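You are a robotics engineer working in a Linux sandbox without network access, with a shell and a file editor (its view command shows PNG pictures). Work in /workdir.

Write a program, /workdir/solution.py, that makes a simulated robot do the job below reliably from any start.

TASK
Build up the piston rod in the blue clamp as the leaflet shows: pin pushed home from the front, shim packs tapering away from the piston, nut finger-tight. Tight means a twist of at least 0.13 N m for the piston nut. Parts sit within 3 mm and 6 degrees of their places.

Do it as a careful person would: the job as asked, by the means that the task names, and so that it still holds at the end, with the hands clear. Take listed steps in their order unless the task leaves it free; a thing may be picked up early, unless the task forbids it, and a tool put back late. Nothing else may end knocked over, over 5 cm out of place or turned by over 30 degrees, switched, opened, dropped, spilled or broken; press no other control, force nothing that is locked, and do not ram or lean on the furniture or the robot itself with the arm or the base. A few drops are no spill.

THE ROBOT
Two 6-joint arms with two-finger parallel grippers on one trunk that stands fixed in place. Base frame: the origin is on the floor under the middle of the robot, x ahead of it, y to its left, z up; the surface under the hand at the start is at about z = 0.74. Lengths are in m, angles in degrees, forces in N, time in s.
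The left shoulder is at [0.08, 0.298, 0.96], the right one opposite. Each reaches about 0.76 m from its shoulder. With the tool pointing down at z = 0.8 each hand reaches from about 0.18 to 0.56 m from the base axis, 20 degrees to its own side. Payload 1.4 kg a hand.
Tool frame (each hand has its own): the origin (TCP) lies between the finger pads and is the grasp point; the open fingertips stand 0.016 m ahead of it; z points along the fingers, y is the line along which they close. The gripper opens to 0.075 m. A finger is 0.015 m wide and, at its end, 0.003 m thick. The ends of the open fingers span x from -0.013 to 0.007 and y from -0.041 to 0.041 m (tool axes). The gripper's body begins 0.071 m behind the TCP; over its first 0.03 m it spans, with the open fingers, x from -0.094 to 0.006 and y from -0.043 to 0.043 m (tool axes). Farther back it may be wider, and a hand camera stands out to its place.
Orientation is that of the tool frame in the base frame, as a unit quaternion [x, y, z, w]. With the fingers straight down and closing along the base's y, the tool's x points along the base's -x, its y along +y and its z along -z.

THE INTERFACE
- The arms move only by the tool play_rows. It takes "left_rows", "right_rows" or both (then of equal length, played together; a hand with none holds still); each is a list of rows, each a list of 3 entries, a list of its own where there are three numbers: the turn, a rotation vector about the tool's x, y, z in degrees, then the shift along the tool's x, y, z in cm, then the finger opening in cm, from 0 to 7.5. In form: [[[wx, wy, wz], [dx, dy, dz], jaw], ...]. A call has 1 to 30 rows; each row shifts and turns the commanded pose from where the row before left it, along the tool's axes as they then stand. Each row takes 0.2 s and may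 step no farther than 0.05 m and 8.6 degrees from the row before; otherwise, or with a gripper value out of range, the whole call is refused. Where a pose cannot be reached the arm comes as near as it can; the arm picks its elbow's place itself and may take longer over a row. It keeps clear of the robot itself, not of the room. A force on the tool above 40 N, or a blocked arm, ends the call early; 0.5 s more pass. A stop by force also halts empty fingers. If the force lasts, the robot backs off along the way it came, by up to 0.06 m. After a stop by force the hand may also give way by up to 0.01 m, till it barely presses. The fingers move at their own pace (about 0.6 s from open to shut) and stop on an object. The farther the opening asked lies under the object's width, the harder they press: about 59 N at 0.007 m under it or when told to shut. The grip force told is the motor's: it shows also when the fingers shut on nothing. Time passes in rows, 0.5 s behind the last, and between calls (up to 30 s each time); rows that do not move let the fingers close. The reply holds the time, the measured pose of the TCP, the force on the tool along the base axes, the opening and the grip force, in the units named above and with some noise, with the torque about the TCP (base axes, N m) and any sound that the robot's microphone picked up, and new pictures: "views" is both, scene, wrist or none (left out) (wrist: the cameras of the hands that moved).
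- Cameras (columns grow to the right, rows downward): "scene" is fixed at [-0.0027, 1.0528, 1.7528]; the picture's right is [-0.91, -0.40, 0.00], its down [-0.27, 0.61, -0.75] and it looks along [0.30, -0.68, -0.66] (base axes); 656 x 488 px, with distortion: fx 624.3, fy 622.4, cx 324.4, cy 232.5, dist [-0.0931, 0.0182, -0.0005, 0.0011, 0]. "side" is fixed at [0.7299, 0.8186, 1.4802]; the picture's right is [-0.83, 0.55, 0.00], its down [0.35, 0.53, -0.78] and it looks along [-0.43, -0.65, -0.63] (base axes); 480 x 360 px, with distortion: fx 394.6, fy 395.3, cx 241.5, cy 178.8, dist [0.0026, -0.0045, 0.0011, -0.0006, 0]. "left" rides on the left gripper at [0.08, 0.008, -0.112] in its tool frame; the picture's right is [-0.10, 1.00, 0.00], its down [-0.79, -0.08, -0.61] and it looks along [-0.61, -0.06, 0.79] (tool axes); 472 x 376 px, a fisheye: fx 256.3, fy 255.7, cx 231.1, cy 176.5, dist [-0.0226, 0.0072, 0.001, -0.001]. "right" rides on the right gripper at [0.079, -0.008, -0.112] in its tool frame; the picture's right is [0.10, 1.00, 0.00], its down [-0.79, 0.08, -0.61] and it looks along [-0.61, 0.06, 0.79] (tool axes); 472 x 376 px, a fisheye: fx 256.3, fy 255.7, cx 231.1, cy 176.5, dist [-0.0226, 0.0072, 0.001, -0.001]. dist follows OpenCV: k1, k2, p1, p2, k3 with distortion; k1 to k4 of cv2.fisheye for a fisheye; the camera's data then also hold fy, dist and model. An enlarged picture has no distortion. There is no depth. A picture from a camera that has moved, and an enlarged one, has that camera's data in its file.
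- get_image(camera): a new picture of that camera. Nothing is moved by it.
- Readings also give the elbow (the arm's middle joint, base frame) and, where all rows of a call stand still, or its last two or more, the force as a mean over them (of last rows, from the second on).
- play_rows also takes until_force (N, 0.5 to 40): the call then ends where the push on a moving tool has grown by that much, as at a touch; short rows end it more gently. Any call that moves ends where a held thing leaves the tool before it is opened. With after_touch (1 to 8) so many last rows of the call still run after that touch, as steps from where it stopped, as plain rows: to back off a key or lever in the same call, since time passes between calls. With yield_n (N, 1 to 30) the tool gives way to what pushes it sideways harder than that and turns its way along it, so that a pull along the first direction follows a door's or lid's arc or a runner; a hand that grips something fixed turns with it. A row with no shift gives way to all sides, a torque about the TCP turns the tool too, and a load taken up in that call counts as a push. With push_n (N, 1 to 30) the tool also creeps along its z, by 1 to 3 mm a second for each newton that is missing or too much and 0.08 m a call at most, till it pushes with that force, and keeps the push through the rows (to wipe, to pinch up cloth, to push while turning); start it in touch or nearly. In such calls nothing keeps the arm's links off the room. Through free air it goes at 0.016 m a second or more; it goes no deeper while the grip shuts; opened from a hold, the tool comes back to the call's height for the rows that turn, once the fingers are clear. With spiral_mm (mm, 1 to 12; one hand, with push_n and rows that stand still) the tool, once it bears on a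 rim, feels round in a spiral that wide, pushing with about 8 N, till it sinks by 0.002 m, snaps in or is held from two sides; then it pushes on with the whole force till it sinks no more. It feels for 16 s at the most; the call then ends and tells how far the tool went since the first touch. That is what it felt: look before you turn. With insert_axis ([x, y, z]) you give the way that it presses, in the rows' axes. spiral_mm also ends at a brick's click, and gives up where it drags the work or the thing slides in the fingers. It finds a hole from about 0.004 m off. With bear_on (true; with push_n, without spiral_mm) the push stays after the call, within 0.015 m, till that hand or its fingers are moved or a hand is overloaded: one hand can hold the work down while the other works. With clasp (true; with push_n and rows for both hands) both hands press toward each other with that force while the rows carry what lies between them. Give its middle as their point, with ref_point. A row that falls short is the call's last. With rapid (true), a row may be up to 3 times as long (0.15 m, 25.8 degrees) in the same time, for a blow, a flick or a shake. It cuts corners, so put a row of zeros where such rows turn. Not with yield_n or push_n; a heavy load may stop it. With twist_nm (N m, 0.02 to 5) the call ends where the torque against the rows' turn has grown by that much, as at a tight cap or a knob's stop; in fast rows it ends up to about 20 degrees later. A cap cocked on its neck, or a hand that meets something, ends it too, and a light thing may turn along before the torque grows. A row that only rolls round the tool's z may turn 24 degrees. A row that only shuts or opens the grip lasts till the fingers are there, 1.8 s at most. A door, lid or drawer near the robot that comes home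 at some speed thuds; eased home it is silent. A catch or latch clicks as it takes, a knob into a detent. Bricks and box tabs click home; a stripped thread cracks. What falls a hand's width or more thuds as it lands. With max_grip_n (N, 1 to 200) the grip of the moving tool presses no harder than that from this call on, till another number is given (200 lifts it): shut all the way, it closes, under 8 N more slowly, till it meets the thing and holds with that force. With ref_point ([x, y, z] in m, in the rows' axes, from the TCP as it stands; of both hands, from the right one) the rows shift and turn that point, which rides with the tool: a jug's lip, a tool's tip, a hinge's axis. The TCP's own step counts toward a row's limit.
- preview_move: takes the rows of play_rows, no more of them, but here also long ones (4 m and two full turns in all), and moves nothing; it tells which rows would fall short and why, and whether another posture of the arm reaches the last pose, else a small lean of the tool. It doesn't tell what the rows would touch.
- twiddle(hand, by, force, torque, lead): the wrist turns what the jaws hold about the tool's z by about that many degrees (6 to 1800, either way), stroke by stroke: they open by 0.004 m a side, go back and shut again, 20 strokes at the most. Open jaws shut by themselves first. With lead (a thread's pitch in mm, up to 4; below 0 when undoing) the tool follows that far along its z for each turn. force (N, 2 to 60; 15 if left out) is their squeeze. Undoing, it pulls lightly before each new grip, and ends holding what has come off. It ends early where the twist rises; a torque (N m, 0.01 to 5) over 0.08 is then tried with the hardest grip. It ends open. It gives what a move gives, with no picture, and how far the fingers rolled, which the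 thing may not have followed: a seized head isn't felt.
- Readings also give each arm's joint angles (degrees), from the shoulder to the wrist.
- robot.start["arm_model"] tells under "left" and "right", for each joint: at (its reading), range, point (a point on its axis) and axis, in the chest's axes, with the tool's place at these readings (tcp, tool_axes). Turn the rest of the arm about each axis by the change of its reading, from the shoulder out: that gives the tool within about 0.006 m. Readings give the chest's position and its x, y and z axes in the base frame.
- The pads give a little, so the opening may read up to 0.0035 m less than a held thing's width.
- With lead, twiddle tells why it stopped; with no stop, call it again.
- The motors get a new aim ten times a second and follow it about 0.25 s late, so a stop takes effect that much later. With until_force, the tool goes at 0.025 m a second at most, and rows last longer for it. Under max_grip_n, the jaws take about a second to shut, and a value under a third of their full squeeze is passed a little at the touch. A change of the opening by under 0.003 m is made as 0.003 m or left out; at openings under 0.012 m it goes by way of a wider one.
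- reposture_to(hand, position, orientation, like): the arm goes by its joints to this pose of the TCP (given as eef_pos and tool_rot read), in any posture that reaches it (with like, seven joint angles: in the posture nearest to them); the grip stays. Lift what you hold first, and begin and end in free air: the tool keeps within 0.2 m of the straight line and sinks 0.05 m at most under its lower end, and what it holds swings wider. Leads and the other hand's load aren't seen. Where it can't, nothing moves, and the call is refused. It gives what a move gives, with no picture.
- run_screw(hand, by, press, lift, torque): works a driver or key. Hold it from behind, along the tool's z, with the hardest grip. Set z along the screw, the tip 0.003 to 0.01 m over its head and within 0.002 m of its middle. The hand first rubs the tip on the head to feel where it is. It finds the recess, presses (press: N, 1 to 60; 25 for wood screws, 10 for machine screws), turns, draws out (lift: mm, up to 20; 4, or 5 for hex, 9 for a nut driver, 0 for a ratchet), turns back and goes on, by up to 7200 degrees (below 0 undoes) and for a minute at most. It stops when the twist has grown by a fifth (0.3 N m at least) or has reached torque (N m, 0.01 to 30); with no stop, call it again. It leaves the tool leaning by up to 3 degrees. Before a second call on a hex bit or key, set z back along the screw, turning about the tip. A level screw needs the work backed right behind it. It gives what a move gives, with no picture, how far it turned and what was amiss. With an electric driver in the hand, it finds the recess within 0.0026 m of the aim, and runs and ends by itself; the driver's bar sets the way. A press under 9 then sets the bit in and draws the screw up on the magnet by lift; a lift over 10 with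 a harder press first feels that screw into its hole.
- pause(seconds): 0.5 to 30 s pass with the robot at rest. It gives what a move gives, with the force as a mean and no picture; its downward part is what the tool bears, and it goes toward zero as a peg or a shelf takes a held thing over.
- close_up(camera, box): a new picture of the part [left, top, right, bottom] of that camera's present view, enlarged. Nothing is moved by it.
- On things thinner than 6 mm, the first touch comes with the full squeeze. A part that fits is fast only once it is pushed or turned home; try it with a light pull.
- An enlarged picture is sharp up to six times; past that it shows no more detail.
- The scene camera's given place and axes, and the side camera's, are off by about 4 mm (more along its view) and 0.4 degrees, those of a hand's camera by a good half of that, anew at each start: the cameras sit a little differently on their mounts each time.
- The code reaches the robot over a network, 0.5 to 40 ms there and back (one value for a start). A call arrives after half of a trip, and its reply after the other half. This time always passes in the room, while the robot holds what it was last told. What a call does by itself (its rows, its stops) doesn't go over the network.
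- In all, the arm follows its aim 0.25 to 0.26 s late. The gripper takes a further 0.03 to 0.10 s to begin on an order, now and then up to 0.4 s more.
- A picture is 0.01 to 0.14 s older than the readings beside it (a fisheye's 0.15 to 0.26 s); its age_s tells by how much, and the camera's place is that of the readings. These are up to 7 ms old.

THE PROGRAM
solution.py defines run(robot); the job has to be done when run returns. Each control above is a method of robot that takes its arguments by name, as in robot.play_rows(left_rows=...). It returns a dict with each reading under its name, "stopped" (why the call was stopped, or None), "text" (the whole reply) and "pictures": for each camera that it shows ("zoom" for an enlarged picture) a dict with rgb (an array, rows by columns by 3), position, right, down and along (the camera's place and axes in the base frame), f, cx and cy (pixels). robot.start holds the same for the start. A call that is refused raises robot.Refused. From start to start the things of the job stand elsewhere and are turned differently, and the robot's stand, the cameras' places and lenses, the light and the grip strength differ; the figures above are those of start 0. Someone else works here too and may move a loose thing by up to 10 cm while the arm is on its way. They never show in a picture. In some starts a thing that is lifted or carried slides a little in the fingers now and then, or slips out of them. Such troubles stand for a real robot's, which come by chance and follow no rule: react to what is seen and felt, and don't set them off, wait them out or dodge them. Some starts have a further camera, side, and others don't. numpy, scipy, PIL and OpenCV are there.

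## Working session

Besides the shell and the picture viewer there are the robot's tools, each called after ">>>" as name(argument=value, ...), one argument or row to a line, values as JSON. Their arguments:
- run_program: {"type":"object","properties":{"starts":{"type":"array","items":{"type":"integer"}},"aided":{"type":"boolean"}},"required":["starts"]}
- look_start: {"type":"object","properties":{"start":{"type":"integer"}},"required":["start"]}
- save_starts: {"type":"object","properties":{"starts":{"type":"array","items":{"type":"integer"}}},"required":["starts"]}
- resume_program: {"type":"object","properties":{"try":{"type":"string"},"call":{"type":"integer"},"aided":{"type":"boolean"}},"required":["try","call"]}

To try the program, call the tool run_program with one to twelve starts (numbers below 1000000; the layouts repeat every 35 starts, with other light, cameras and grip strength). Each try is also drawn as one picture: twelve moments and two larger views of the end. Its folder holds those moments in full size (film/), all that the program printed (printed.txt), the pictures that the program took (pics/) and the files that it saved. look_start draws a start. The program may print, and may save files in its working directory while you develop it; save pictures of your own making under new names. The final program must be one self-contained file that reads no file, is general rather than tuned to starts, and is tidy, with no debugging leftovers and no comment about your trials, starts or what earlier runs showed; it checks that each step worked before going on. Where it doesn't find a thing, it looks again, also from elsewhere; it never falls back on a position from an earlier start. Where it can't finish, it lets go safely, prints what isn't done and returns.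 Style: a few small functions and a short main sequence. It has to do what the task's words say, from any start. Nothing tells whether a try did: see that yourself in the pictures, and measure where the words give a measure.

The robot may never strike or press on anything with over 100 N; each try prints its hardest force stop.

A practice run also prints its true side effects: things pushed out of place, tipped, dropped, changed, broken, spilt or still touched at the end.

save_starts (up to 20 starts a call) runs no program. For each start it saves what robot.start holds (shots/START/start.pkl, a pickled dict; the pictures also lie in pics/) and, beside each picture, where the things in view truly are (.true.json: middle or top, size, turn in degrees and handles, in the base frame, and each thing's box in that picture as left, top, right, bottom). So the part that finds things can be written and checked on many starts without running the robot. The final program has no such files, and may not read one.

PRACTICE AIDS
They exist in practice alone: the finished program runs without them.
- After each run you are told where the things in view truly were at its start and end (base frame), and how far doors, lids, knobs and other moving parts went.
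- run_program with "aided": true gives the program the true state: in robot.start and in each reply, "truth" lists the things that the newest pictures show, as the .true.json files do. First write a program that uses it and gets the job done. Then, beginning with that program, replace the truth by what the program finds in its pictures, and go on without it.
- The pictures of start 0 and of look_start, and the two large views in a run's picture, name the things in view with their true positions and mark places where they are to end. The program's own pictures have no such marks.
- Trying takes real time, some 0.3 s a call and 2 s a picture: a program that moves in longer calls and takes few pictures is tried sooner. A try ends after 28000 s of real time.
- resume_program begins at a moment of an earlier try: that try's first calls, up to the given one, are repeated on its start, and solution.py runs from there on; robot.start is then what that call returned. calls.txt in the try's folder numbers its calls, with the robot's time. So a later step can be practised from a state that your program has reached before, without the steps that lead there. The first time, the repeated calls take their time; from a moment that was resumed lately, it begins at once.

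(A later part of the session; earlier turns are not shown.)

```bash
cd /workdir/dev; cat src/a_core.py src/b_see.py
```

```text
"""Builds up the valved piston rod in the blue clamp."""
import itertools

import cv2
import numpy as np
from scipy.optimize import least_squares
from scipy.spatial.transform import Rotation

TABLE = 0.74
EX, EY, UP = np.eye(3)
norm = np.linalg.norm


class Trouble(Exception):
    """A step could not be done."""


# ---------------------------------------------------------------- geometry

def unit(v):
    return v / norm(v, axis=-1, keepdims=True)


def turn(vector):
    """Rotation matrix of a rotation vector in degrees."""
    return cv2.Rodrigues(np.radians(np.asarray(vector, float)))[0]


def turn_of(R):
    """Rotation vector, in degrees, of a rotation matrix."""
    sine = np.array([R[2, 1] - R[1, 2], R[0, 2] - R[2, 0], R[1, 0] - R[0, 1]]) / 2
    return np.degrees(sine / (norm(sine) + 1e-15) * np.arctan2(norm(sine), (np.trace(R) - 1) / 2))


def bearing(v):
    return np.degrees(np.arctan2(v[1], v[0]))


def level(p, z):
    return np.array([p[0], p[1], z])


class Pose:
    """A rigid placement; calling it maps points, @ chains placements."""

    def __init__(self, p=(0, 0, 0), R=np.eye(3)):
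        self.p, self.R = np.array(p, float), R

    def __call__(self, points):
        return np.asarray(points, float) @ self.R.T + self.p

    def __matmul__(self, other):
        return Pose(self(other.p), self.R @ other.R)

    def __add__(self, shift):
        return Pose(self.p + shift, self.R)

    @property
    def inv(self):
        return Pose(-self.R.T @ self.p, self.R.T)


def attitude(heading, lean, bank=0):
    """Fingers leaning from straight down toward a heading, hand camera underneath."""
    return turn(UP * heading) @ turn(EX * bank) @ turn(EY * -lean) @ np.diag([-1.0, 1, -1])


# -------------------------------------------------------------- kinematics

UPPER, FORE, WRIST, HAND, OFFSET, BEND = 0.264, 0.2522, 0.074, 0.1663, 0.044, 13.77
LOW, HIGH = np.array([[-140, -85, 30, -85, -85, -114], [140, 115, 172, 85, 85, 114]])


def joints_for(root, tool):
    w = tool([-OFFSET, 0, -HAND]) - root
    back = turn(UP * -bearing(w))
    (u, _, v), (x, _, z) = back @ w, (back @ tool.R).T
    pitch = np.arctan2(z[0], -z[2])
    x0 = np.array([-np.cos(pitch), 0, -np.sin(pitch)])
    u, v = u - 0.02 - WRIST * np.sin(pitch), v + WRIST * np.cos(pitch)
    d = np.hypot(u, v)
    elbow, rise = np.degrees(np.arccos(np.clip(
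        [(UPPER ** 2 + FORE ** 2 - d * d) / (2 * UPPER * FORE),
         (UPPER ** 2 + d * d - FORE ** 2) / (2 * UPPER * d)], -1, 1)))
    rise += bearing((u, v))
    return np.array([bearing(w), 90 - rise, 180 + BEND - elbow,
                     rise + elbow - 90 - BEND - np.degrees(pitch),
                     np.degrees(np.arcsin(z[1])), bearing((x @ x0, x @ np.cross(z, x0)))])


def chain(root, q):
    """The tool's pose, and the shoulder, elbow and the two wrist points."""
    upper, fore, pitch, swing, roll = np.radians(
        [90 - q[1], 90 + BEND - q[1] - q[2], 180 - q[1] - q[2] - q[3], q[4], q[5]])
    base = Pose(root, turn(UP * q[0]))
    points = base(np.cumsum([[0.02, 0, 0], [UPPER * np.cos(upper), 0, UPPER * np.sin(upper)],
                             [FORE * np.cos(fore), 0, FORE * np.sin(fore)],
                             [WRIST * np.sin(pitch), 0, -WRIST * np.cos(pitch)]], 0))
    s, c = np.sin(pitch), np.cos(pitch)
    z = np.array([s * np.cos(swing), np.sin(swing), -c * np.cos(swing)])
    x0, y0 = np.array([-c, 0, -s]), np.array([-s * np.sin(swing), np.cos(swing), c * np.sin(swing)])
    R = base.R @ np.array([x0 * np.cos(roll) + y0 * np.sin(roll), y0 * np.cos(roll) - x0 * np.sin(roll), z]).T
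    return Pose(points[3] + R @ [OFFSET, 0, HAND], R), points


# ------------------------------------------------------------------ vision

def camera_pose(picture):
    u, _, v = np.linalg.svd(np.array([picture["right"], picture["down"], picture["along"]]).T)
    return Pose(picture["position"], u @ v)


class View:
    """A picture with its lens and the place that it was taken from."""

    def __init__(self, picture, pose=None):
        self.lens, self.rgb, self.pose = picture, picture["rgb"], pose or camera_pose(picture)
        self.soft = cv2.GaussianBlur(np.sqrt(self.rgb.astype(np.float32) + 4), (0, 0), 0.9)
        self.clear = np.pad(np.ones(np.array(self.rgb.shape[:2]) - 8, np.uint8), 4)

    def project(self, points):
        lens, c = self.lens, self.pose.inv(points)
        xy = c[..., :2] / np.maximum(c[..., 2:], 1e-3)
        r, k = norm(xy, axis=-1, keepdims=True) + 1e-9, lens.get("dist")
        if lens.get("model") == "fisheye":
            t = np.arctan(r)
            xy = xy * t * np.polyval([*k[::-1], 1], t * t) / r
        elif k is not None:
            xy = xy * np.polyval([k[1], k[0], 1], np.minimum(r, 1) ** 2)
        return xy * [lens["f"], lens.get("fy", lens["f"])] + [lens["cx"], lens["cy"]]

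    def on_plane(self, pixel, z):
        """Where a pixel of an enlarged picture meets a level plane."""
        ray = self.pose.R @ [pixel[0] - self.lens["cx"], pixel[1] - self.lens["cy"], self.lens["f"]]
        return self.pose.p + ray * (z - self.pose.p[2]) / ray[2]

    def hide(self, corners):
        """Notes that a convex thing is in the way."""
        if len(corners):
            hull = cv2.convexHull(self.project(corners).astype(np.int32))
            cv2.polylines(cv2.fillConvexPoly(self.clear, hull, 0), [hull], True, 0, 7)

    def inside(self, pixels):
        return sample(self.clear, pixels) > 0

    def colours(self, points):
        return sample(self.rgb, self.project(points)).astype(np.float32)


def sample(image, pixels):
    grid = pixels.reshape(-1, pixels.shape[-2], 2).astype(np.float32)
    values = cv2.remap(image, grid, None, cv2.INTER_LINEAR, borderMode=cv2.BORDER_REPLICATE)
    return values.reshape(*pixels.shape[:-1], *image.shape[2:])


# Outlines are arrays of rows [point, tangent].

def line(a, b, n=10):
    a, b = np.array(a, float), np.array(b, float)
    return np.hstack([a + (b - a) * np.linspace(0.08, 0.92, n)[:, None], np.tile(unit(b - a), (n, 1))])


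def circle(centre, radius, n=32, axes=(EX, EY)):
    a = (np.arange(n)[:, None] + 0.5) * 2 * np.pi / n
    return np.hstack([centre + radius * (np.cos(a) * axes[0] + np.sin(a) * axes[1]),
                      np.cos(a) * axes[1] - np.sin(a) * axes[0]])


def polygon(corners, z, n=10):
    return np.vstack([line(level(a, z), level(b, z), n) for a, b in zip(corners, np.roll(corners, 1, 0))])


def oblong(a, b):
    return np.array([[a, b], [-a, b], [-a, -b], [a, -b]])


def prism(corners, low, high, eye, n=10):
    """The visible edges of an upright prism with anticlockwise corners."""
    ahead = np.roll(corners, -1, 0)
    seen = ((ahead - corners)[:, ::-1] * [1, -1] * (eye[:2] - corners)).sum(1) > 0
    edges = [polygon(corners, high, n)]
    edges += [line(level(a, low), level(b, low), n) for a, b in zip(corners[seen], ahead[seen])]
    edges += [line(level(a, low), level(a, high), n) for a in corners[seen | np.roll(seen, 1)]]
    return np.vstack(edges)


def turned(*profile, sides=48):
    """The corners of a solid that is turned about z, from pairs of diameter and height in mm."""
    return np.vstack([circle(UP * z / 1000, d / 2000, sides)[:, :3] for d, z in profile])


def puck(diameter, low, high, bevel=0.6, sides=48):
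    inner = diameter - 2 * bevel
    return turned((inner, low), (diameter, low + bevel), (diameter, high - bevel), (inner, high), sides=sides)


def silhouette(pieces, eye, step=0.0008):
    """The outline of convex pieces taken together, each given by its corners."""
    axes = np.linalg.svd([np.vstack(pieces).mean(0) - eye])[2]

    def flat(points):
        seen = (points - eye) @ axes.T
        return (seen[:, 1:] / seen[:, :1] * norm(eye)).astype(np.float32)

    loops = [piece[cv2.convexHull(flat(piece), returnPoints=False)[:, 0]] for piece in pieces]
    outlines = []
    for loop in loops:
        closed = np.vstack([loop, loop[:1]])
        run = np.r_[0, np.cumsum(norm(np.diff(flat(closed), axis=0), axis=1))]
        marks = np.arange(step / 2, run[-1], step)
        points = np.array([np.interp(marks, run, axis) for axis in closed.T]).T
        others = [flat(other) for other in loops if other is not loop]
        free = [all(cv2.pointPolygonTest(other, spot, False) < 0 for other in others) for spot in flat(points).tolist()]
        outlines.append(np.hstack([points, unit(np.diff(closed, axis=0))[np.searchsorted(run, marks) - 1]])[free])
    return np.vstack(outlines)


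def near_arcs(rims, eye):
    """The near halves of circles about z, from pairs of diameter and height in mm."""
    arcs = np.vstack([circle(UP * z / 1000, d / 2000, int(2 * d)) for d, z in rims])
    return arcs[unit(arcs[:, :2]) @ unit(eye[:2]) > 0.1]


def wire(path, radius, eye):
    """The outline of a round wire that runs along a path."""
    along, sight = unit(np.gradient(path, axis=0)), unit(path - eye)
    aside = unit(np.cross(along, sight)) * radius
    outline = np.vstack([np.hstack([path + aside, along]), np.hstack([path - aside, along])])
    rays, gaps = unit(outline[:, :3] - eye), path - outline[:, None, :3]
    depth = np.einsum("ijk,ik->ij", gaps, rays)
    return outline[~((depth < 0.001) & ((gaps ** 2).sum(2) - depth ** 2 < (0.93 * radius) ** 2)).any(1)]


def unhidden(outline, eye, corner, opposite):
    """The part of an outline that a box does not hide."""
    start, way = outline[:, :3], eye - outline[:, :3] + 1e-12
    a, b = (np.array(corner) + 4e-4 - start) / way, (np.array(opposite) - 4e-4 - start) / way
    return outline[np.maximum(np.minimum(a, b).max(1), 0) > np.maximum(a, b).min(1)]


def traced(view, shape, pose):
    """The points of a shape's outline, their pixels and their normals in the picture."""
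    outline = shape(pose.inv(view.pose.p))
    points = pose(outline[:, :3])
    pixels = view.project(points)
    normals = unit(view.project(points + 1e-4 * outline[:, 3:] @ pose.R.T) - pixels + 1e-9)[:, ::-1] * [1, -1]
    keep = view.inside(pixels)
    return points[keep], pixels[keep], normals[keep]


def rarity(normals):
    """Weights that give the few edges of one direction as much say as the many of another."""
    weights = (normals @ np.linalg.inv(normals.T @ normals / len(normals) + 0.03 * np.eye(2)) * normals).sum(1)
    return weights / weights.mean()


def contrast(view, pixels, normals):
    return norm(sample(view.soft, pixels + normals) - sample(view.soft, pixels - normals), axis=-1)


def search(view, shape, poses, reach):
    """Of these poses, shifted across the view by up to reach, the one that lies best on edges."""
    scale = view.lens["f"] / view.pose.inv(poses[len(poses) // 2].p)[2]
    step = max(1.2, reach * scale / 18)
    shifts = np.mgrid[-18:19, -18:19].reshape(2, -1).T * step
    shifts = shifts[norm(shifts, axis=1) <= reach * scale]
    gy, gx = np.gradient(view.soft, axis=(0, 1))
    slant = cv2.GaussianBlur(np.stack([gx * gx - gy * gy, 2 * gx * gy, gx * gx + gy * gy], 2).sum(3), (0, 0), step / 2.5)
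    slant = slant[..., :2] / (slant[..., 2:] + 0.02 / step)
    best = (-np.inf, poses[0])
    for pose in poses:
        points, pixels, normals = traced(view, shape, pose)
        if len(points) >= 12:
            (x, y), found = (normals * np.sqrt(rarity(normals))[:, None]).T, sample(slant, pixels + shifts[:, None])
            scores = (found[..., 0] @ (x * x - y * y) + found[..., 1] @ (2 * x * y)) / len(points)
            if scores.max() > best[0]:
                across = shifts[scores.argmax()] * view.pose.inv(points.mean(0))[2] / view.lens["f"]
                best = scores.max(), pose + view.pose.R[:, :2] @ across
    return best[1]


def fit(view, shape, pose, spread, reach=5.0, prior=None):
    """Moves a shape onto the picture's edges. spread is the doubt about its turn (degrees) and
    its place (m) along its own axes. Gives the pose and the share of the outline that was met."""
    prior, share, stiff = prior or pose, 0.0, np.diag(1.0 / np.square(spread))
    for window in np.geomspace(reach, 1.6, 7):
        points, pixels, normals = traced(view, shape, pose)
        if len(points) < 12:
            return pose, 0.0
        steps = np.arange(-np.ceil(window) - 2, np.ceil(window) + 2.1, 0.5)
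        edge = contrast(view, pixels[:, None] + steps[:, None] * normals[:, None], normals[:, None] * 0.7)
        left, middle, right = edge[:, :-2], edge[:, 1:-1], edge[:, 2:]
        merit = (middle > left) * (middle >= right) * np.sqrt(middle) * np.exp(-0.5 * (steps[1:-1] / window) ** 2)
        at = np.arange(len(points)), merit.argmax(1)
        gap = steps[1:-1][at[1]] + 0.25 * (left - right)[at] / np.minimum((left - 2 * middle + right)[at], -1e-6)
        trust, weight = np.clip((middle[at] - 0.12) / 0.4, 0, 1) * (merit[at] > 0), rarity(normals)
        moves = [np.cross(axis, points - pose.p) * np.pi / 180 for axis in pose.R.T] + list(pose.R.T)
        J = np.array([((view.project(points + 1e-5 * m) - pixels) * normals).sum(1) * 1e5 for m in moves]).T
        home, x = prior.inv @ pose, np.zeros(6)
        for _ in range(5):
            weighted = J.T * (weight * trust / (1 + ((gap - J @ x) / (0.4 * window)) ** 2) ** 2)
            x = np.linalg.solve(weighted @ J + stiff, weighted @ gap - stiff @ np.r_[turn_of(home.R), home.p])
        pose = pose @ Pose(x[3:], turn(x[:3]))
        share = np.mean(weight * (trust > 0.3) * (abs(gap - J @ x) < 1.3))
    return pose, share


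def locate(view, shape, guess, spread, spins=(0,)):
    """Finds a shape near a guess, whose doubt is spread. Gives its pose and the share of its outline that was met."""
    far, toward = 2.5 * max(spread[3:]), unit(guess.p - view.pose.p)
    pose = search(view, shape, [Pose(guess.p + toward * step, guess.R @ turn(UP * spin))
                                for step in np.linspace(-far, far, 2 * int(far / 0.005) + 3) for spin in spins], far)
    prior = Pose(guess.p, pose.R)
    pose = fit(view, shape, pose, spread, 4, prior)[0]
    pose = search(view, shape, [Pose(pose.p + toward * step, turn(view.pose.R[:, 0] * nod) @ pose.R)
                                for step in np.linspace(-0.009, 0.009, 13) for nod in (-1.2, 0, 1.2)], 0.0015)
    return fit(view, shape, pose, spread, 2.5, prior)


def blob(mask):
    """The middle and the area of a mask's largest patch."""
    count, _, stats, middles = cv2.connectedComponentsWithStats(mask.astype(np.uint8))
    k = 1 + stats[1:, 4].argmax() if count > 1 else 0
    return middles[k], stats[k, 4] * (count > 1)


def is_blue(rgb):
    r, g, b = np.moveaxis(rgb.astype(float), -1, 0)
    return (b > 1.55 * r + 6) & (b > 1.3 * g + 4)


def is_red(rgb):
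    r, g, b = np.moveaxis(rgb.astype(float), -1, 0)
    return (r > 1.7 * g + 6) & (r > 1.5 * b + 6)
```

```bash
cd /workdir/dev; cat src/c_shapes.py src/d_arm.py
```

```text
# ------------------------------------------------------------------ shapes

BLOCK, POCKET = np.array([0.022, 0.028, 0.060]), np.array([0.0105, 0.0125])
PIN_HEIGHT = 0.046


def clamp_shape(eye):
    """The clamp, from the middle of its foot; the pin goes in along x."""
    edges = [circle(level(bolt, 0.011), 0.00745, 16) for bolt in oblong(0.039, 0.059)]
    edges += [prism(oblong(0.05, 0.07), 0, 0.0095, eye), prism(oblong(*BLOCK[:2] - 2e-4), 0.01, BLOCK[2], eye),
              polygon(oblong(*POCKET), BLOCK[2], 6), circle([-BLOCK[0], 0, PIN_HEIGHT], 0.0049, 12, (EY, UP))]
    return unhidden(np.vstack(edges), eye, BLOCK * [-1, -1, 0], BLOCK)


def see_clamp(view, guess):
    """The clamp's pose in an enlarged picture, or None."""
    middle, area = blob(is_blue(view.rgb))
    if area < 500:
        return None
    guess = guess + (view.on_plane(middle, TABLE + 0.04) - guess(UP * 0.04))
    toward, pivot = unit(guess.p - view.pose.p), Pose(UP * 0.04)
    tries = [guess @ pivot @ Pose(guess.R.T @ toward * far, turn(guess.R.T @ toward * roll)) @ pivot.inv
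             for far in np.linspace(-0.036, 0.036, 7) for roll in (-5, -2.5, 0, 2.5, 5)]
    pose = search(view, clamp_shape, tries, 0.006)
    for reach in (9, 4):
        pose, share = fit(view, clamp_shape, pose, [5] * 3 + [0.02] * 3, reach)
    return pose if share > 0.55 else None


def fingers_shape(width):
    """The outline of both fingertips in the tool's frame."""
    tip = [[-0.0187, 0, -0.001], [-0.003, 0, 0.016], [0.007, 0, 0.016], [0.007, 0.0025, 0.016], [0.007, 0.008, -0.005]]
    ends = [(np.array(tip) + EY * width / 2) * [1, side, 1] for side in (1, -1)]
    outline = np.vstack([line(a, b, 8) for end in ends for a, b in zip(end, end[1:])])
    return lambda eye: outline


SEAT, SHOULDER, TIP, POCKET_DEPTH = 0.035, 0.159, 0.203, 0.026
EYE, KNOB, PIN_LENGTH = np.array([0.010, 0.012, 0.028]), 0.030, 0.048
PIN = [piece[:, [2, 0, 1]] for piece in (puck(22, -30, 0, 2.2), turned((9.5, 0), (9.5, 44.8), (5.3, 48)))]


def eye_shape(eye):
    """The rod's lower end, from the middle of its foot; the cross hole lies along x."""
    neck = silhouette([puck(20.2, 28, 33.8, 0.3), turned((14, 34), (14, 70))], eye, 0.0025)
    hole = circle([np.sign(eye[0]) * EYE[0], 0, 0.012], 0.0053, 12, (EY, UP))
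    block = unhidden(prism(oblong(*EYE[:2]), 0, EYE[2], eye), eye, EYE * [-1, -1, 0], EYE)
    block = unhidden(block, eye, [-0.0085, -0.0085, 0], [0.0085, 0.0085, SEAT + 0.01])
    return np.vstack([block, hole, neck[(neck[:, 2] < 0.055) & (neck[:, 2] > 0.029)]])


def stand_shape(eye):
    """The rod's lower end in the socket of its stand."""
    rod, socket = eye_shape(eye), np.array([0.0150, 0.0164, 0.0171])
    return np.vstack([unhidden(rod, eye, socket * [-1, -1, -1], socket), prism(oblong(*socket[:2]), -0.0017, socket[2], eye)])


def tip_shape(covered):
    """The rod's upper end, from its tip, as far as it stands out of what is built up."""
    pieces = [turned((14, -100), (14, -44.8), (12.4, -44)), turned((10, -44), (10, -14)),
              turned((9.7, -14), (9.7, -1), (7.8, 0))]

    def shape(eye):
        outline = silhouette(pieces, eye, 0.001)
        return outline[outline[:, 2] > max(covered + 0.004, 0.145) - TIP]
    return shape


def pin_shape(eye):
    """The pin, from the front of its knob; it points along x."""
    return np.vstack([silhouette(PIN, eye), circle(EX * -KNOB, 0.0088, 24, (EY, UP))])


# -------------------------------------------------------------------- arms

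OPEN = 0.075


def lattice(low, high, step=0.011):
    axes = [np.linspace(a, b, int(np.ceil((b - a) / step)) + 1) for a, b in zip(low, high)]
    return np.stack(np.meshgrid(*axes), -1).reshape(-1, 3)


FINGER = np.vstack([lattice([back, 0, z], [0.007, thick, z]) for z, back, thick in [
    (0.016, -0.004, 0.003), (0.006, -0.013, 0.006), (-0.005, -0.023, 0.009), (-0.018, -0.035, 0.012),
    (-0.032, -0.048, 0.016), (-0.045, -0.072, 0.02), (-0.057, -0.094, 0.023), (-0.069, -0.094, 0.023)]])
BODY = np.vstack([lattice([-0.094, -0.043, -0.09], [0.006, 0.043, -0.071]),
                  lattice([-0.074, -0.03, -0.15], [-0.014, 0.03, -0.1], 0.015),
                  lattice([-0.005, -0.02, -0.133], [0.098, 0.02, -0.112], 0.015)])


class Solid:
    """An upright block with rounded corners that stands on the table."""

    def __init__(self, pose, top, radius=0.0, half=(0, 0)):
        self.pose, self.top, self.radius, self.half = pose, top, radius, np.array(half)

    def distance(self, points):
        aside = norm(np.maximum(abs(self.pose.inv(points)[:, :2]) - self.half, 0), axis=1) - self.radius
        return np.maximum(aside, points[:, 2] - self.top)


TRUNK = [Solid(Pose(), 0.855, half=(0.162, 0.55))] + [Solid(Pose([0.06, y, 0]), 0.99, 0.09) for y in (-0.3, 0.3)]
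TOP = Solid(Pose([0.7, 0, 0]), TABLE, half=(0.6, 1.0))
HEADROOM = Solid(Pose([0.7, 0, 0]), 0.976, half=(0.4, 1.0))


def reachable(q, spare=0):
    return bool((q > LOW + spare).all() and (q < HIGH - spare).all())


def between(a, b, step):
    return list(np.linspace(a, b, int(np.ceil(abs(b - a).max() / step)) + 1)[1:])


class Arm:
    """One arm. Poses are true ones: the readings, corrected by the joint offsets found in calibration."""

    def __init__(self, robot, name, side):
        self.robot, self.name, self.side, self.jaw = robot, name, side, OPEN
        self.root = self.nominal = np.array([0.06, 0.3 * side, 0.96])
        self.offsets, self.skew, self.load = np.zeros(6), Pose(), np.zeros((0, 3))
        self.note(robot.start)
        self.aim = self.read
        self.lens = robot.start["pictures"].get(name) or robot.get_image(camera=name)["pictures"][name]
        self.mount = self.read.inv @ camera_pose(self.lens)

    def note(self, reply):
        self.width, self.force = reply[self.name + "_grip_width"], np.array(reply[self.name + "_contact_force"])
        self.read = Pose(reply[self.name + "_eef_pos"], Rotation.from_quat(reply[self.name + "_tool_rot"]).as_matrix())
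        return reply

    @property
    def joints(self):
        return joints_for(self.nominal, self.read) + self.offsets

    @property
    def tool(self):
        return self.pose_at(self.joints)

    def pose_at(self, q):
        return chain(self.root, q)[0]

    def posture(self, tool):
        return joints_for(self.root, tool)

    def clearance(self, q, solids, jaw=None, load=None):
        """How near the arm and its load come to a solid or the robot's trunk, or the hand's body to the table."""
        tool, links = chain(self.root, q)
        finger = FINGER + EY * (jaw or max(self.jaw, self.width)) / 2
        hand = tool(np.vstack([BODY, finger, finger * [1, -1, 1], self.load if load is None else load]))
        limbs = np.vstack([np.linspace(links[1], links[2], 12), np.linspace(links[2], links[3], 4)])
        points, girth = np.vstack([hand, limbs]), np.r_[np.zeros(len(hand)), [0.04] * 11, [0.058] * 5]
        gaps = [solid.distance(points) - girth for solid in solids] + [solid.distance(hand) + 0.006 for solid in TRUNK]
        return np.concatenate(gaps + [hand[:len(BODY), 2] - TABLE]).min()

    def play(self, poses, **options):
        """Commands these poses, one a row. Tells why it was stopped, if it was."""
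        for first in range(0, len(poses), 30):
            batch = poses[first:first + 30]
            steps = [a.inv @ b for a, b in zip([self.aim] + batch, batch)]
            rows = [[turn_of(step.R).tolist(), (step.p * 100).tolist(), self.jaw * 100] for step in steps]
            stopped = self.note(self.robot.play_rows(**{self.name + "_rows": rows}, **options))["stopped"]
            self.aim = self.read if stopped or norm(batch[-1].p - self.read.p) > 0.04 else batch[-1]
            if stopped:
                return stopped

    def follow(self, path, pace=0.035, **options):
        """Goes through a list of postures, by no more than pace (m) a row."""
        poses, last = [], joints_for(self.nominal, self.aim)
        for q in np.clip(np.array(path) - self.offsets, LOW, HIGH):
            fine = [chain(self.nominal, a)[0] for a in np.linspace(last, q, 9)]
            steps = [a.inv @ b for a, b in zip(fine, fine[1:])]
            count = 8 * max(max(norm(step.p) / pace, norm(turn_of(step.R)) / 7.5) for step in steps)
            poses += [chain(self.nominal, a)[0] for a in np.linspace(last, q, int(count) + 2)[1:]]
            last = q
        return self.play(poses, **options)

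    def shift(self, way, spin=np.zeros(3), pace=0.01, **options):
        """Moves the command along a straight line."""
        shares = np.linspace(0, 1, int(max(norm(way) / pace, norm(spin) / 5)) + 2)[1:]
        return self.play([Pose(self.aim.p + way * s, turn(spin * s) @ self.aim.R) for s in shares], **options)

    def move(self, goal, **options):
        """Goes straight to a pose, keeping the lead that the command has over the soft joints."""
        goal = chain(self.nominal, self.posture(goal) - self.offsets)[0]
        spin = turn_of(goal.R @ self.read.R.T)
        return self.shift(goal.p - self.read.p, spin * (norm(spin) > 0.6), **options)

    def settle(self, goal, within=0.0004):
        """Repeats a move until friction leaves the hand near enough."""
        for _ in range(8):
            if self.move(goal) or norm((self.tool.p - goal.p) * [1, 1, 0.5]) < within:
                return

    def glide(self, way, step):
        """Goes along a line in steps, each of which makes up for the error of the last."""
        start = self.tool
        for _ in range(int(norm(way) / step) + 8):
            done = (self.tool.p - start.p) @ unit(way)
            if done > norm(way) - 0.002 or self.move(start + unit(way) * min(done + step, norm(way))):
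                return

    def slide(self, way, lead=0.008, step=0.005):
        """Pushes along a line, giving way to its sides, till the command has run ahead by lead,
        and eases off again. Gives what is left of the way."""
        start, axis, asked, done = self.tool.p, unit(way), 0, 0
        while done < norm(way) - 0.0012 and asked - done < lead:
            more = min(norm(way) - done + 0.001, step)
            stopped = self.shift(axis * more, pace=step / 2)
            asked, done = asked + more, (self.tool.p - start) @ axis
            if stopped:
                return norm(way) - done
        if asked - done > 0.004:
            self.shift(axis * (done - asked + 0.002))
        return norm(way) - done

    def grip(self, jaw, force=200):
        self.jaw = jaw
        self.play([self.aim] * 3, max_grip_n=force)

    def lifted(self, q, height, radius):
        """The posture raised to a height and drawn in to a radius, as far as the arm allows."""
        tool = self.pose_at(q)
        out = level(tool.p - self.root, 0)
        for r in np.arange(min(radius, norm(out)), 0.15, -0.02):
            raised = self.posture(tool + unit(out) * (r - norm(out)) + UP * max(0, height - tool.p[2]))
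            if reachable(raised):
                return raised
        return q

    def route(self, goal, solids):
        """A short way to a posture that keeps clear of the solids."""
        start = self.joints
        ways = [[start, self.lifted(start, height, radius), self.lifted(goal, height, radius), goal]
                for height in (0, 0.83, 0.88, 0.95, 1.03, 1.08, 1.14) for radius in (1, 0.4, 0.3)]
        ways.sort(key=lambda way: sum(abs(b - a).max() for a, b in zip(way, way[1:])))
        ends = [(q, self.clearance(q, solids) - 0.004) for q in (start, goal)]
        for margin in (0.03, 0.015):
            for way in ways:
                if all(self.clearance(q, solids) > min([margin] + [least + 0.001 * abs(q - end).max() for end, least in ends])
                       for a, b in zip(way, way[1:]) for q in between(a, b, 2.0)):
                    return [b for a, b in zip(way, way[1:]) if abs(b - a).max() > 0.01] or [goal]
        raise Trouble("no clear way for the %s arm" % self.name)

    def travel(self, goal, solids):
        if self.follow(self.route(self.posture(goal), solids + [TOP])):
            raise Trouble("the %s arm met something on its way" % self.name)

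    def look(self, point, half, behind=False):
        """An enlarged picture of what lies within half (m) of a point, which may be behind the hand and its load."""
        self.note(self.robot.pause(seconds=0.5))
        camera, size = self.tool @ self.skew @ self.mount, np.array(self.lens["rgb"].shape[1::-1])
        reach = np.clip(self.lens["f"] * half / norm(point - camera.p), 30, 180)
        middle = np.clip(View(self.lens, camera).project(point), reach, size - reach)
        box = [int(v) for v in np.r_[middle - reach, middle + reach]]
        view = View(self.robot.close_up(camera=self.name, box=box)["pictures"]["zoom"], camera)
        finger = FINGER[FINGER[:, 2] > -0.05] + EY * self.width / 2
        for corners in (finger, finger * [1, -1, 1], self.load) if behind else ():
            view.hide(self.tool(corners))
        return view


# ------------------------------------------------------------- calibration

def find_fingertips(arm):
    """Corrects the hand camera's place by where it sees the fingertips."""
    view, shape = arm.look(arm.tool(UP * 0.016), 0.055), fingers_shape(arm.width)
    pose = search(view, shape, [arm.tool], 0.007)
    for reach in (5, 2):
        pose, share = fit(view, shape, pose, [0.05] * 3 + [0.002] * 3, reach, arm.tool)
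    if share > 0.65:
        arm.mount = arm.mount + -arm.tool.inv(pose.p)
    return share > 0.65


def viewpoints(arm, target, banks=(0,)):
    """The postures high over everything from which the target is in plain view, steepest first."""
    ray, outward = unit(np.array([-0.28, 0, 0.96])), bearing(target - arm.root)
    for lean, aside, bank, height in itertools.product(range(-15, 46, 10), (0, 20, -20, 45, -45, 70, -70), banks, (1.13, 1.08)):
        R = attitude(outward + aside, lean, bank)
        tool = Pose(target + R @ ray * (height - target[2]) / (R @ ray)[2] - R @ arm.mount.p, R)
        q = arm.posture(tool)
        if reachable(q, 4) and tool.p[0] > 0.2 and tool.p[1] * arm.side > -0.1 and arm.clearance(q, [HEADROOM], OPEN) > 0.02:
            yield q


def varied(postures, count):
    """Some postures that are as unlike as can be."""
    chosen = postures[:1]
    while len(chosen) < min(count, len(postures)):
        chosen.append(max(postures, key=lambda q: min(norm((q - c) * [2, 2, 1.5, 1, 1, 0.6]) for c in chosen)))
    return chosen


def calibrate(arms, sightings, clamp):
    """Finds the arms' joint offsets and roots at which all sightings of the clamp agree. Gives the clamp's pose."""
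    doubt = np.tile([0.7, 1, 1, 4, 4, 4, 7, 7, 2, 0.3, 0.3, 0.3], 2)

    def unpack(x):
        for arm, errors in zip(arms, x[:24].reshape(2, 12)):
            arm.offsets, arm.root, arm.skew = errors[:6], arm.nominal + errors[6:9] / 1000, Pose(R=turn(errors[9:]))
        return Pose(level(x[24:] / 1000, TABLE), turn(UP * x[26]))

    def misfit(x):
        home, errors = unpack(x).inv, [x[:24] / doubt]
        for arm, q, seen in sightings:
            error = home @ arm.pose_at(q + arm.offsets) @ arm.skew @ arm.mount @ seen
            errors.append(np.r_[1000 * error(UP * 0.03) - UP * 30, 4 * turn_of(error.R)])
        return np.concatenate(errors)

    return unpack(least_squares(misfit, np.r_[np.zeros(24), clamp.p[:2] * 1000, 0], loss="soft_l1").x)
```

```bash
cd /workdir/dev; cat src/e_parts.py src/g_job.py
```

```text
# ------------------------------------------------------------------- parts

PEG, SOFT = TABLE + 0.022, 8


class Part:
    """A thing to be fitted. Sizes are given in mm; pose is where it was last seen."""

    keyed, spins, leans, sunk = False, (0,), (45, 40, 50, 35, 53, 30, 56, 25, 20), 0.006

    def __init__(self, name, diameter, height, bore, colour, rest=TABLE, squeeze=25, pieces=None, rims=None):
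        self.name, self.colour, self.rest, self.squeeze, self.pose = name, np.array(colour), rest, squeeze, None
        self.radius, self.width, self.height = diameter / 2000, diameter / 1000, height / 1000
        self.pieces = pieces or [puck(diameter, 0, height)]
        self.rims = rims or [(diameter, height - 0.6), (diameter - 1.2, height), (bore, height)]

    def shape(self, eye):
        return np.vstack([silhouette(self.pieces, eye), near_arcs(self.rims, eye)])

    def resting(self, eye):
        return self.shape(eye)

    def squeezed(self, width):
        """Its shape between the fingers."""
        squash = np.tile([1, min(1, (width + 0.0006) / self.width) if self.squeeze <= SOFT else 1, 1], 2)
        return lambda eye: self.shape(eye / squash[:3]) * squash

    @property
    def middle(self):
        return UP * self.height / 2

    @property
    def hold(self):
        """The point that is taken between the pads."""
        return UP * (0.003 if self.pose.p[2] > TABLE + 0.015 else 0.0095 + 0.003 * (self.height > 0.02))

    def headings(self, outward):
        return outward + np.arange(-110, 111, 10)

    def solids(self):
        return [Solid(self.pose, self.pose.p[2] + max(self.height, 0.006), self.radius)]


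class Spring(Part):
    spins, turns = range(0, 360, 30), np.linspace(-2.35, 2.35, 140)
    path = np.c_[9.76 * np.cos(2 * np.pi * turns), 9.76 * np.sin(2 * np.pi * turns),
                 np.interp(turns, [-2.35, -1.47, 1.47, 2.35], [1.3, 2.85, 27.15, 28.7])] / 1000

    def shape(self, eye):
        return wire(self.path, 0.00174, eye)


class Nut(Part):
    keyed, spins = True, range(0, 60, 10)

    def __init__(self):
        super().__init__("nut", 18.4, 8, 10, (0, 0, 0), pieces=[puck(18.4, 0, 8, 0.7, 6)], squeeze=30)
        self.width = 0.016

    def shape(self, eye):
        return silhouette(self.pieces, eye)

    def headings(self, outward):
        return bearing(self.pose.R[:, 0]) + np.arange(-150, 211, 60)


class Rod(Part):
    keyed, spins, leans, middle, hold, sunk = True, (-6, -3, 0, 3, 6), (57, 55, 60), UP * 0.025, UP * 0.066, 0.02
    shape, resting = staticmethod(eye_shape), staticmethod(stand_shape)

    def __init__(self):
        pieces = [turned(*[(18, z) for z in range(0, 205, 12)], sides=6)]
        super().__init__("rod", 14, 204, 0, (0, 0, 0), TABLE + 0.01, squeeze=200, pieces=pieces)

    def headings(self, outward):
        return bearing(self.pose.R[:, 0]) + np.arange(-180, 180, 10)

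    def solids(self):
        return [Solid(self.pose, self.pose.p[2] + TIP, 0.007), Solid(self.pose, self.pose.p[2] + SEAT, 0, (0.015, 0.017))]


class Pin(Part):
    keyed, spins, leans, middle, hold = True, (-6, -3, 0, 3, 6), (38, 42, 46), EX * 0.005, np.array([-0.023, 0, 0.003])
    shape = staticmethod(pin_shape)

    def __init__(self):
        super().__init__("pin", 22, 22, 0, (0, 0, 0), TABLE + 0.032, squeeze=200, pieces=PIN)

    def headings(self, outward):
        return [bearing(self.pose.R[:, 0])]

    def solids(self):
        return [Solid(self.pose @ Pose(EX * 0.009), self.pose.p[2] + 0.011, 0, (0.04, 0.012))]


def shims(name, diameter, colour):
    return Part(name, diameter, 2, (), colour, PEG, pieces=[puck(diameter, 0, 1.75, 0)], rims=[(diameter, 1.75), (9.9, 1.75)])


def rings():
    """What goes on the rod, in the leaflet's order."""
    c = (0, 0, 0)
    return [Part("bump washer", 38, 3, 15.9, c, PEG),
            Part("bump rubber", 36, 30, (), c, squeeze=SOFT, rims=[(36, 11.4), (31.3, 12), (23, 30), (15.8, 30)],
                 pieces=[puck(36, 0, 11.9), turned((31.3, 12), (24.1, 29.4), (22.9, 30))]),
            Part("end cover", 46, 12, 15.9, c, pieces=[turned((41.8, 0), (43, 0.6), (46, 11.4), (44.8, 12))]),
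            Part("seal head", 40, 22, (), c, rims=[(28.6, 22), (38.8, 22), (40, 11.45), (40.7, 8.1)],
                 pieces=[puck(40, 0, 22), puck(40.7, 8.1, 11.4, 0.1)]),
            Part("rod seal", 26, 9, 16.5, c, squeeze=SOFT),
            Part("seal keeper", 32, 3, 15.9, c, PEG),
            Spring("spring", 23, 30, 16, c, squeeze=15),
            Part("spring collar", 28, 9, 15.9, c),
            Part("stop plate", 30, 4, 11.3, c, PEG),
            shims("small blue shims", 23, c),
            shims("large blue shims", 35, c),
            Part("piston", 40, 14, (), c, rims=[(11.5, 14), (38.8, 14), (40.3, 3.1), (40.3, 11.1)]),
            shims("large silver shims", 35, c),
            shims("medium silver shims", 28, c),
            shims("small silver shims", 20, c),
            Part("small black washer", 18, 3, 11.3, c, PEG)]


# ------------------------------------------------------------------ taking

GRASP = np.array([0.002, 0, 0.0105])
SIGHT = np.linspace([0.08, 0, -0.112], GRASP, 16)[1:-3]


def hand_at(point, heading, lean):
    R = attitude(heading, lean)
    return Pose(point - R @ GRASP, R)


def opening(part):
    return min(OPEN, 2 * part.radius + 0.018)


def merit(arm, tools, solids, jaw):
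    """How well the hand can stand in all these poses: the room it has, less for a twisted wrist."""
    postures = [arm.posture(tool) for tool in tools]
    if not all(reachable(q, 2.5) for q in postures):
        return -1
    room = min(arm.clearance(q, solids, jaw, SIGHT) for q in postures)
    return min(room, 0.02) + 0.02 - 1.5e-4 * abs(postures[0][4:]).max() if room > 0.005 else -1


def plan(bench, part, goal, stops, keyed=False):
    """The arm, and its poses for taking a part and for holding it at a goal; the stops are offsets
    from the goal that it has to reach as well. A keyed part keeps its turn to the goal. Or None."""
    best, solids, source, target = (0, None), bench.solids(part), part.pose(part.hold), goal(part.hold)
    around = [solid for solid in solids if solid not in bench.built]
    for (rank, lean), arm in itertools.product(enumerate(part.leans), bench.arms):
        if best[0] > 0.08 - 0.003 * rank:
            break

        def rated(point, headings, offsets, solids):
            tools = [hand_at(point, heading, lean) for heading in headings]
            return [(merit(arm, [tool + way for way in offsets], solids, opening(part)), tool) for tool in tools]

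        headings = np.array(part.headings(bearing(source - arm.root)))
        takes = rated(source, headings, [UP * 0, UP * 0.04], solids)
        if max(take[0] for take in takes) < 0:
            continue
        swing = bearing(goal.R[:, 0]) - bearing(part.pose.R[:, 0])
        puts = rated(target, headings + swing if keyed else bearing(target - arm.root) + np.arange(-60, 61, 15), stops, around)
        for (a, take), (b, put) in zip(takes, puts) if keyed else itertools.product(takes, puts):
            if a + b - 0.003 * rank > best[0]:
                best = a + b - 0.003 * rank, (arm, take, put)
    return best[1]


def sight(arm, part, doubt):
    """Looks whether a part lies where it is thought to, and notes its exact pose."""
    view = arm.look(part.pose(part.middle), max(part.radius, 0.02) + 3 * doubt + 0.003)
    pose, share = locate(view, part.resting, part.pose, [0.7, 0.7, 8, doubt, doubt, min(doubt, 0.003)], part.spins)
    #~ log('sight',fmt(part.pose.inv@pose),round(share,2))
    if share > 0.5:
        part.pose = pose
    return share > 0.5


def take(bench, arm, part, tool):
    """Takes a part, with the hand leaning and heading as in tool. Gives its pose in the hand, or None."""
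    def over_part():
        R = turn(UP * (bearing(part.pose.R[:, 0]) - yaw) * part.keyed) @ tool.R
        return Pose(part.pose(part.hold) - R @ GRASP, R)

    if len(part.spins) == 1:
        part.pose = Pose(part.pose.p, turn(UP * bearing(tool.R[:, 2])))
    yaw, arm.jaw = bearing(part.pose.R[:, 0]), opening(part)
    back = UP * 0.04 if part.height < 0.1 else level(tool.R[:, 2], 0) * -0.035
    bench.travel(arm, tool + back)
    if not sight(arm, part, 0.006):
        return None
    arm.settle(over_part() + back / 3, 0.002)
    arm.settle(over_part(), 0.001)
    sight(arm, part, 0.0012)
    arm.settle(over_part(), 0.0007)
    arm.grip(0, part.squeeze)
    if not 0.75 * part.width < arm.width < part.width + 0.003:
        arm.grip(opening(part))
        arm.move(arm.tool + back)
        return None
    held = arm.tool.inv @ part.pose
    held = held + EY * -held(part.hold)[1]
    arm.glide(UP * part.sunk, 0.005)
    arm.shift(UP * 0.03)
    arm.load = held(np.vstack(part.pieces)[::3])
    return held


def in_hand(arm, part, held):
    """The part's pose in the hand as the camera sees it now, or None."""
    def beside_pads(eye):
        outline = part.squeezed(arm.width)(eye)
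        x, y, z = (held(outline[:, :3]) - GRASP).T
        return outline[(abs(y) < arm.width / 2 - 0.0002) | (np.hypot(x, z) > 0.025)]

    view = arm.look((arm.tool @ held)(part.middle), max(part.radius, 0.015) + 0.006)
    pose, share = locate(view, beside_pads, arm.tool @ held, [1.5, 1.5, 3, 0.0012, 0.0012, 0.0012])
    #~ log('in hand',fmt(held.inv@arm.tool.inv@pose),round(share,2))
    return arm.tool.inv @ pose if share > 0.4 else None
```

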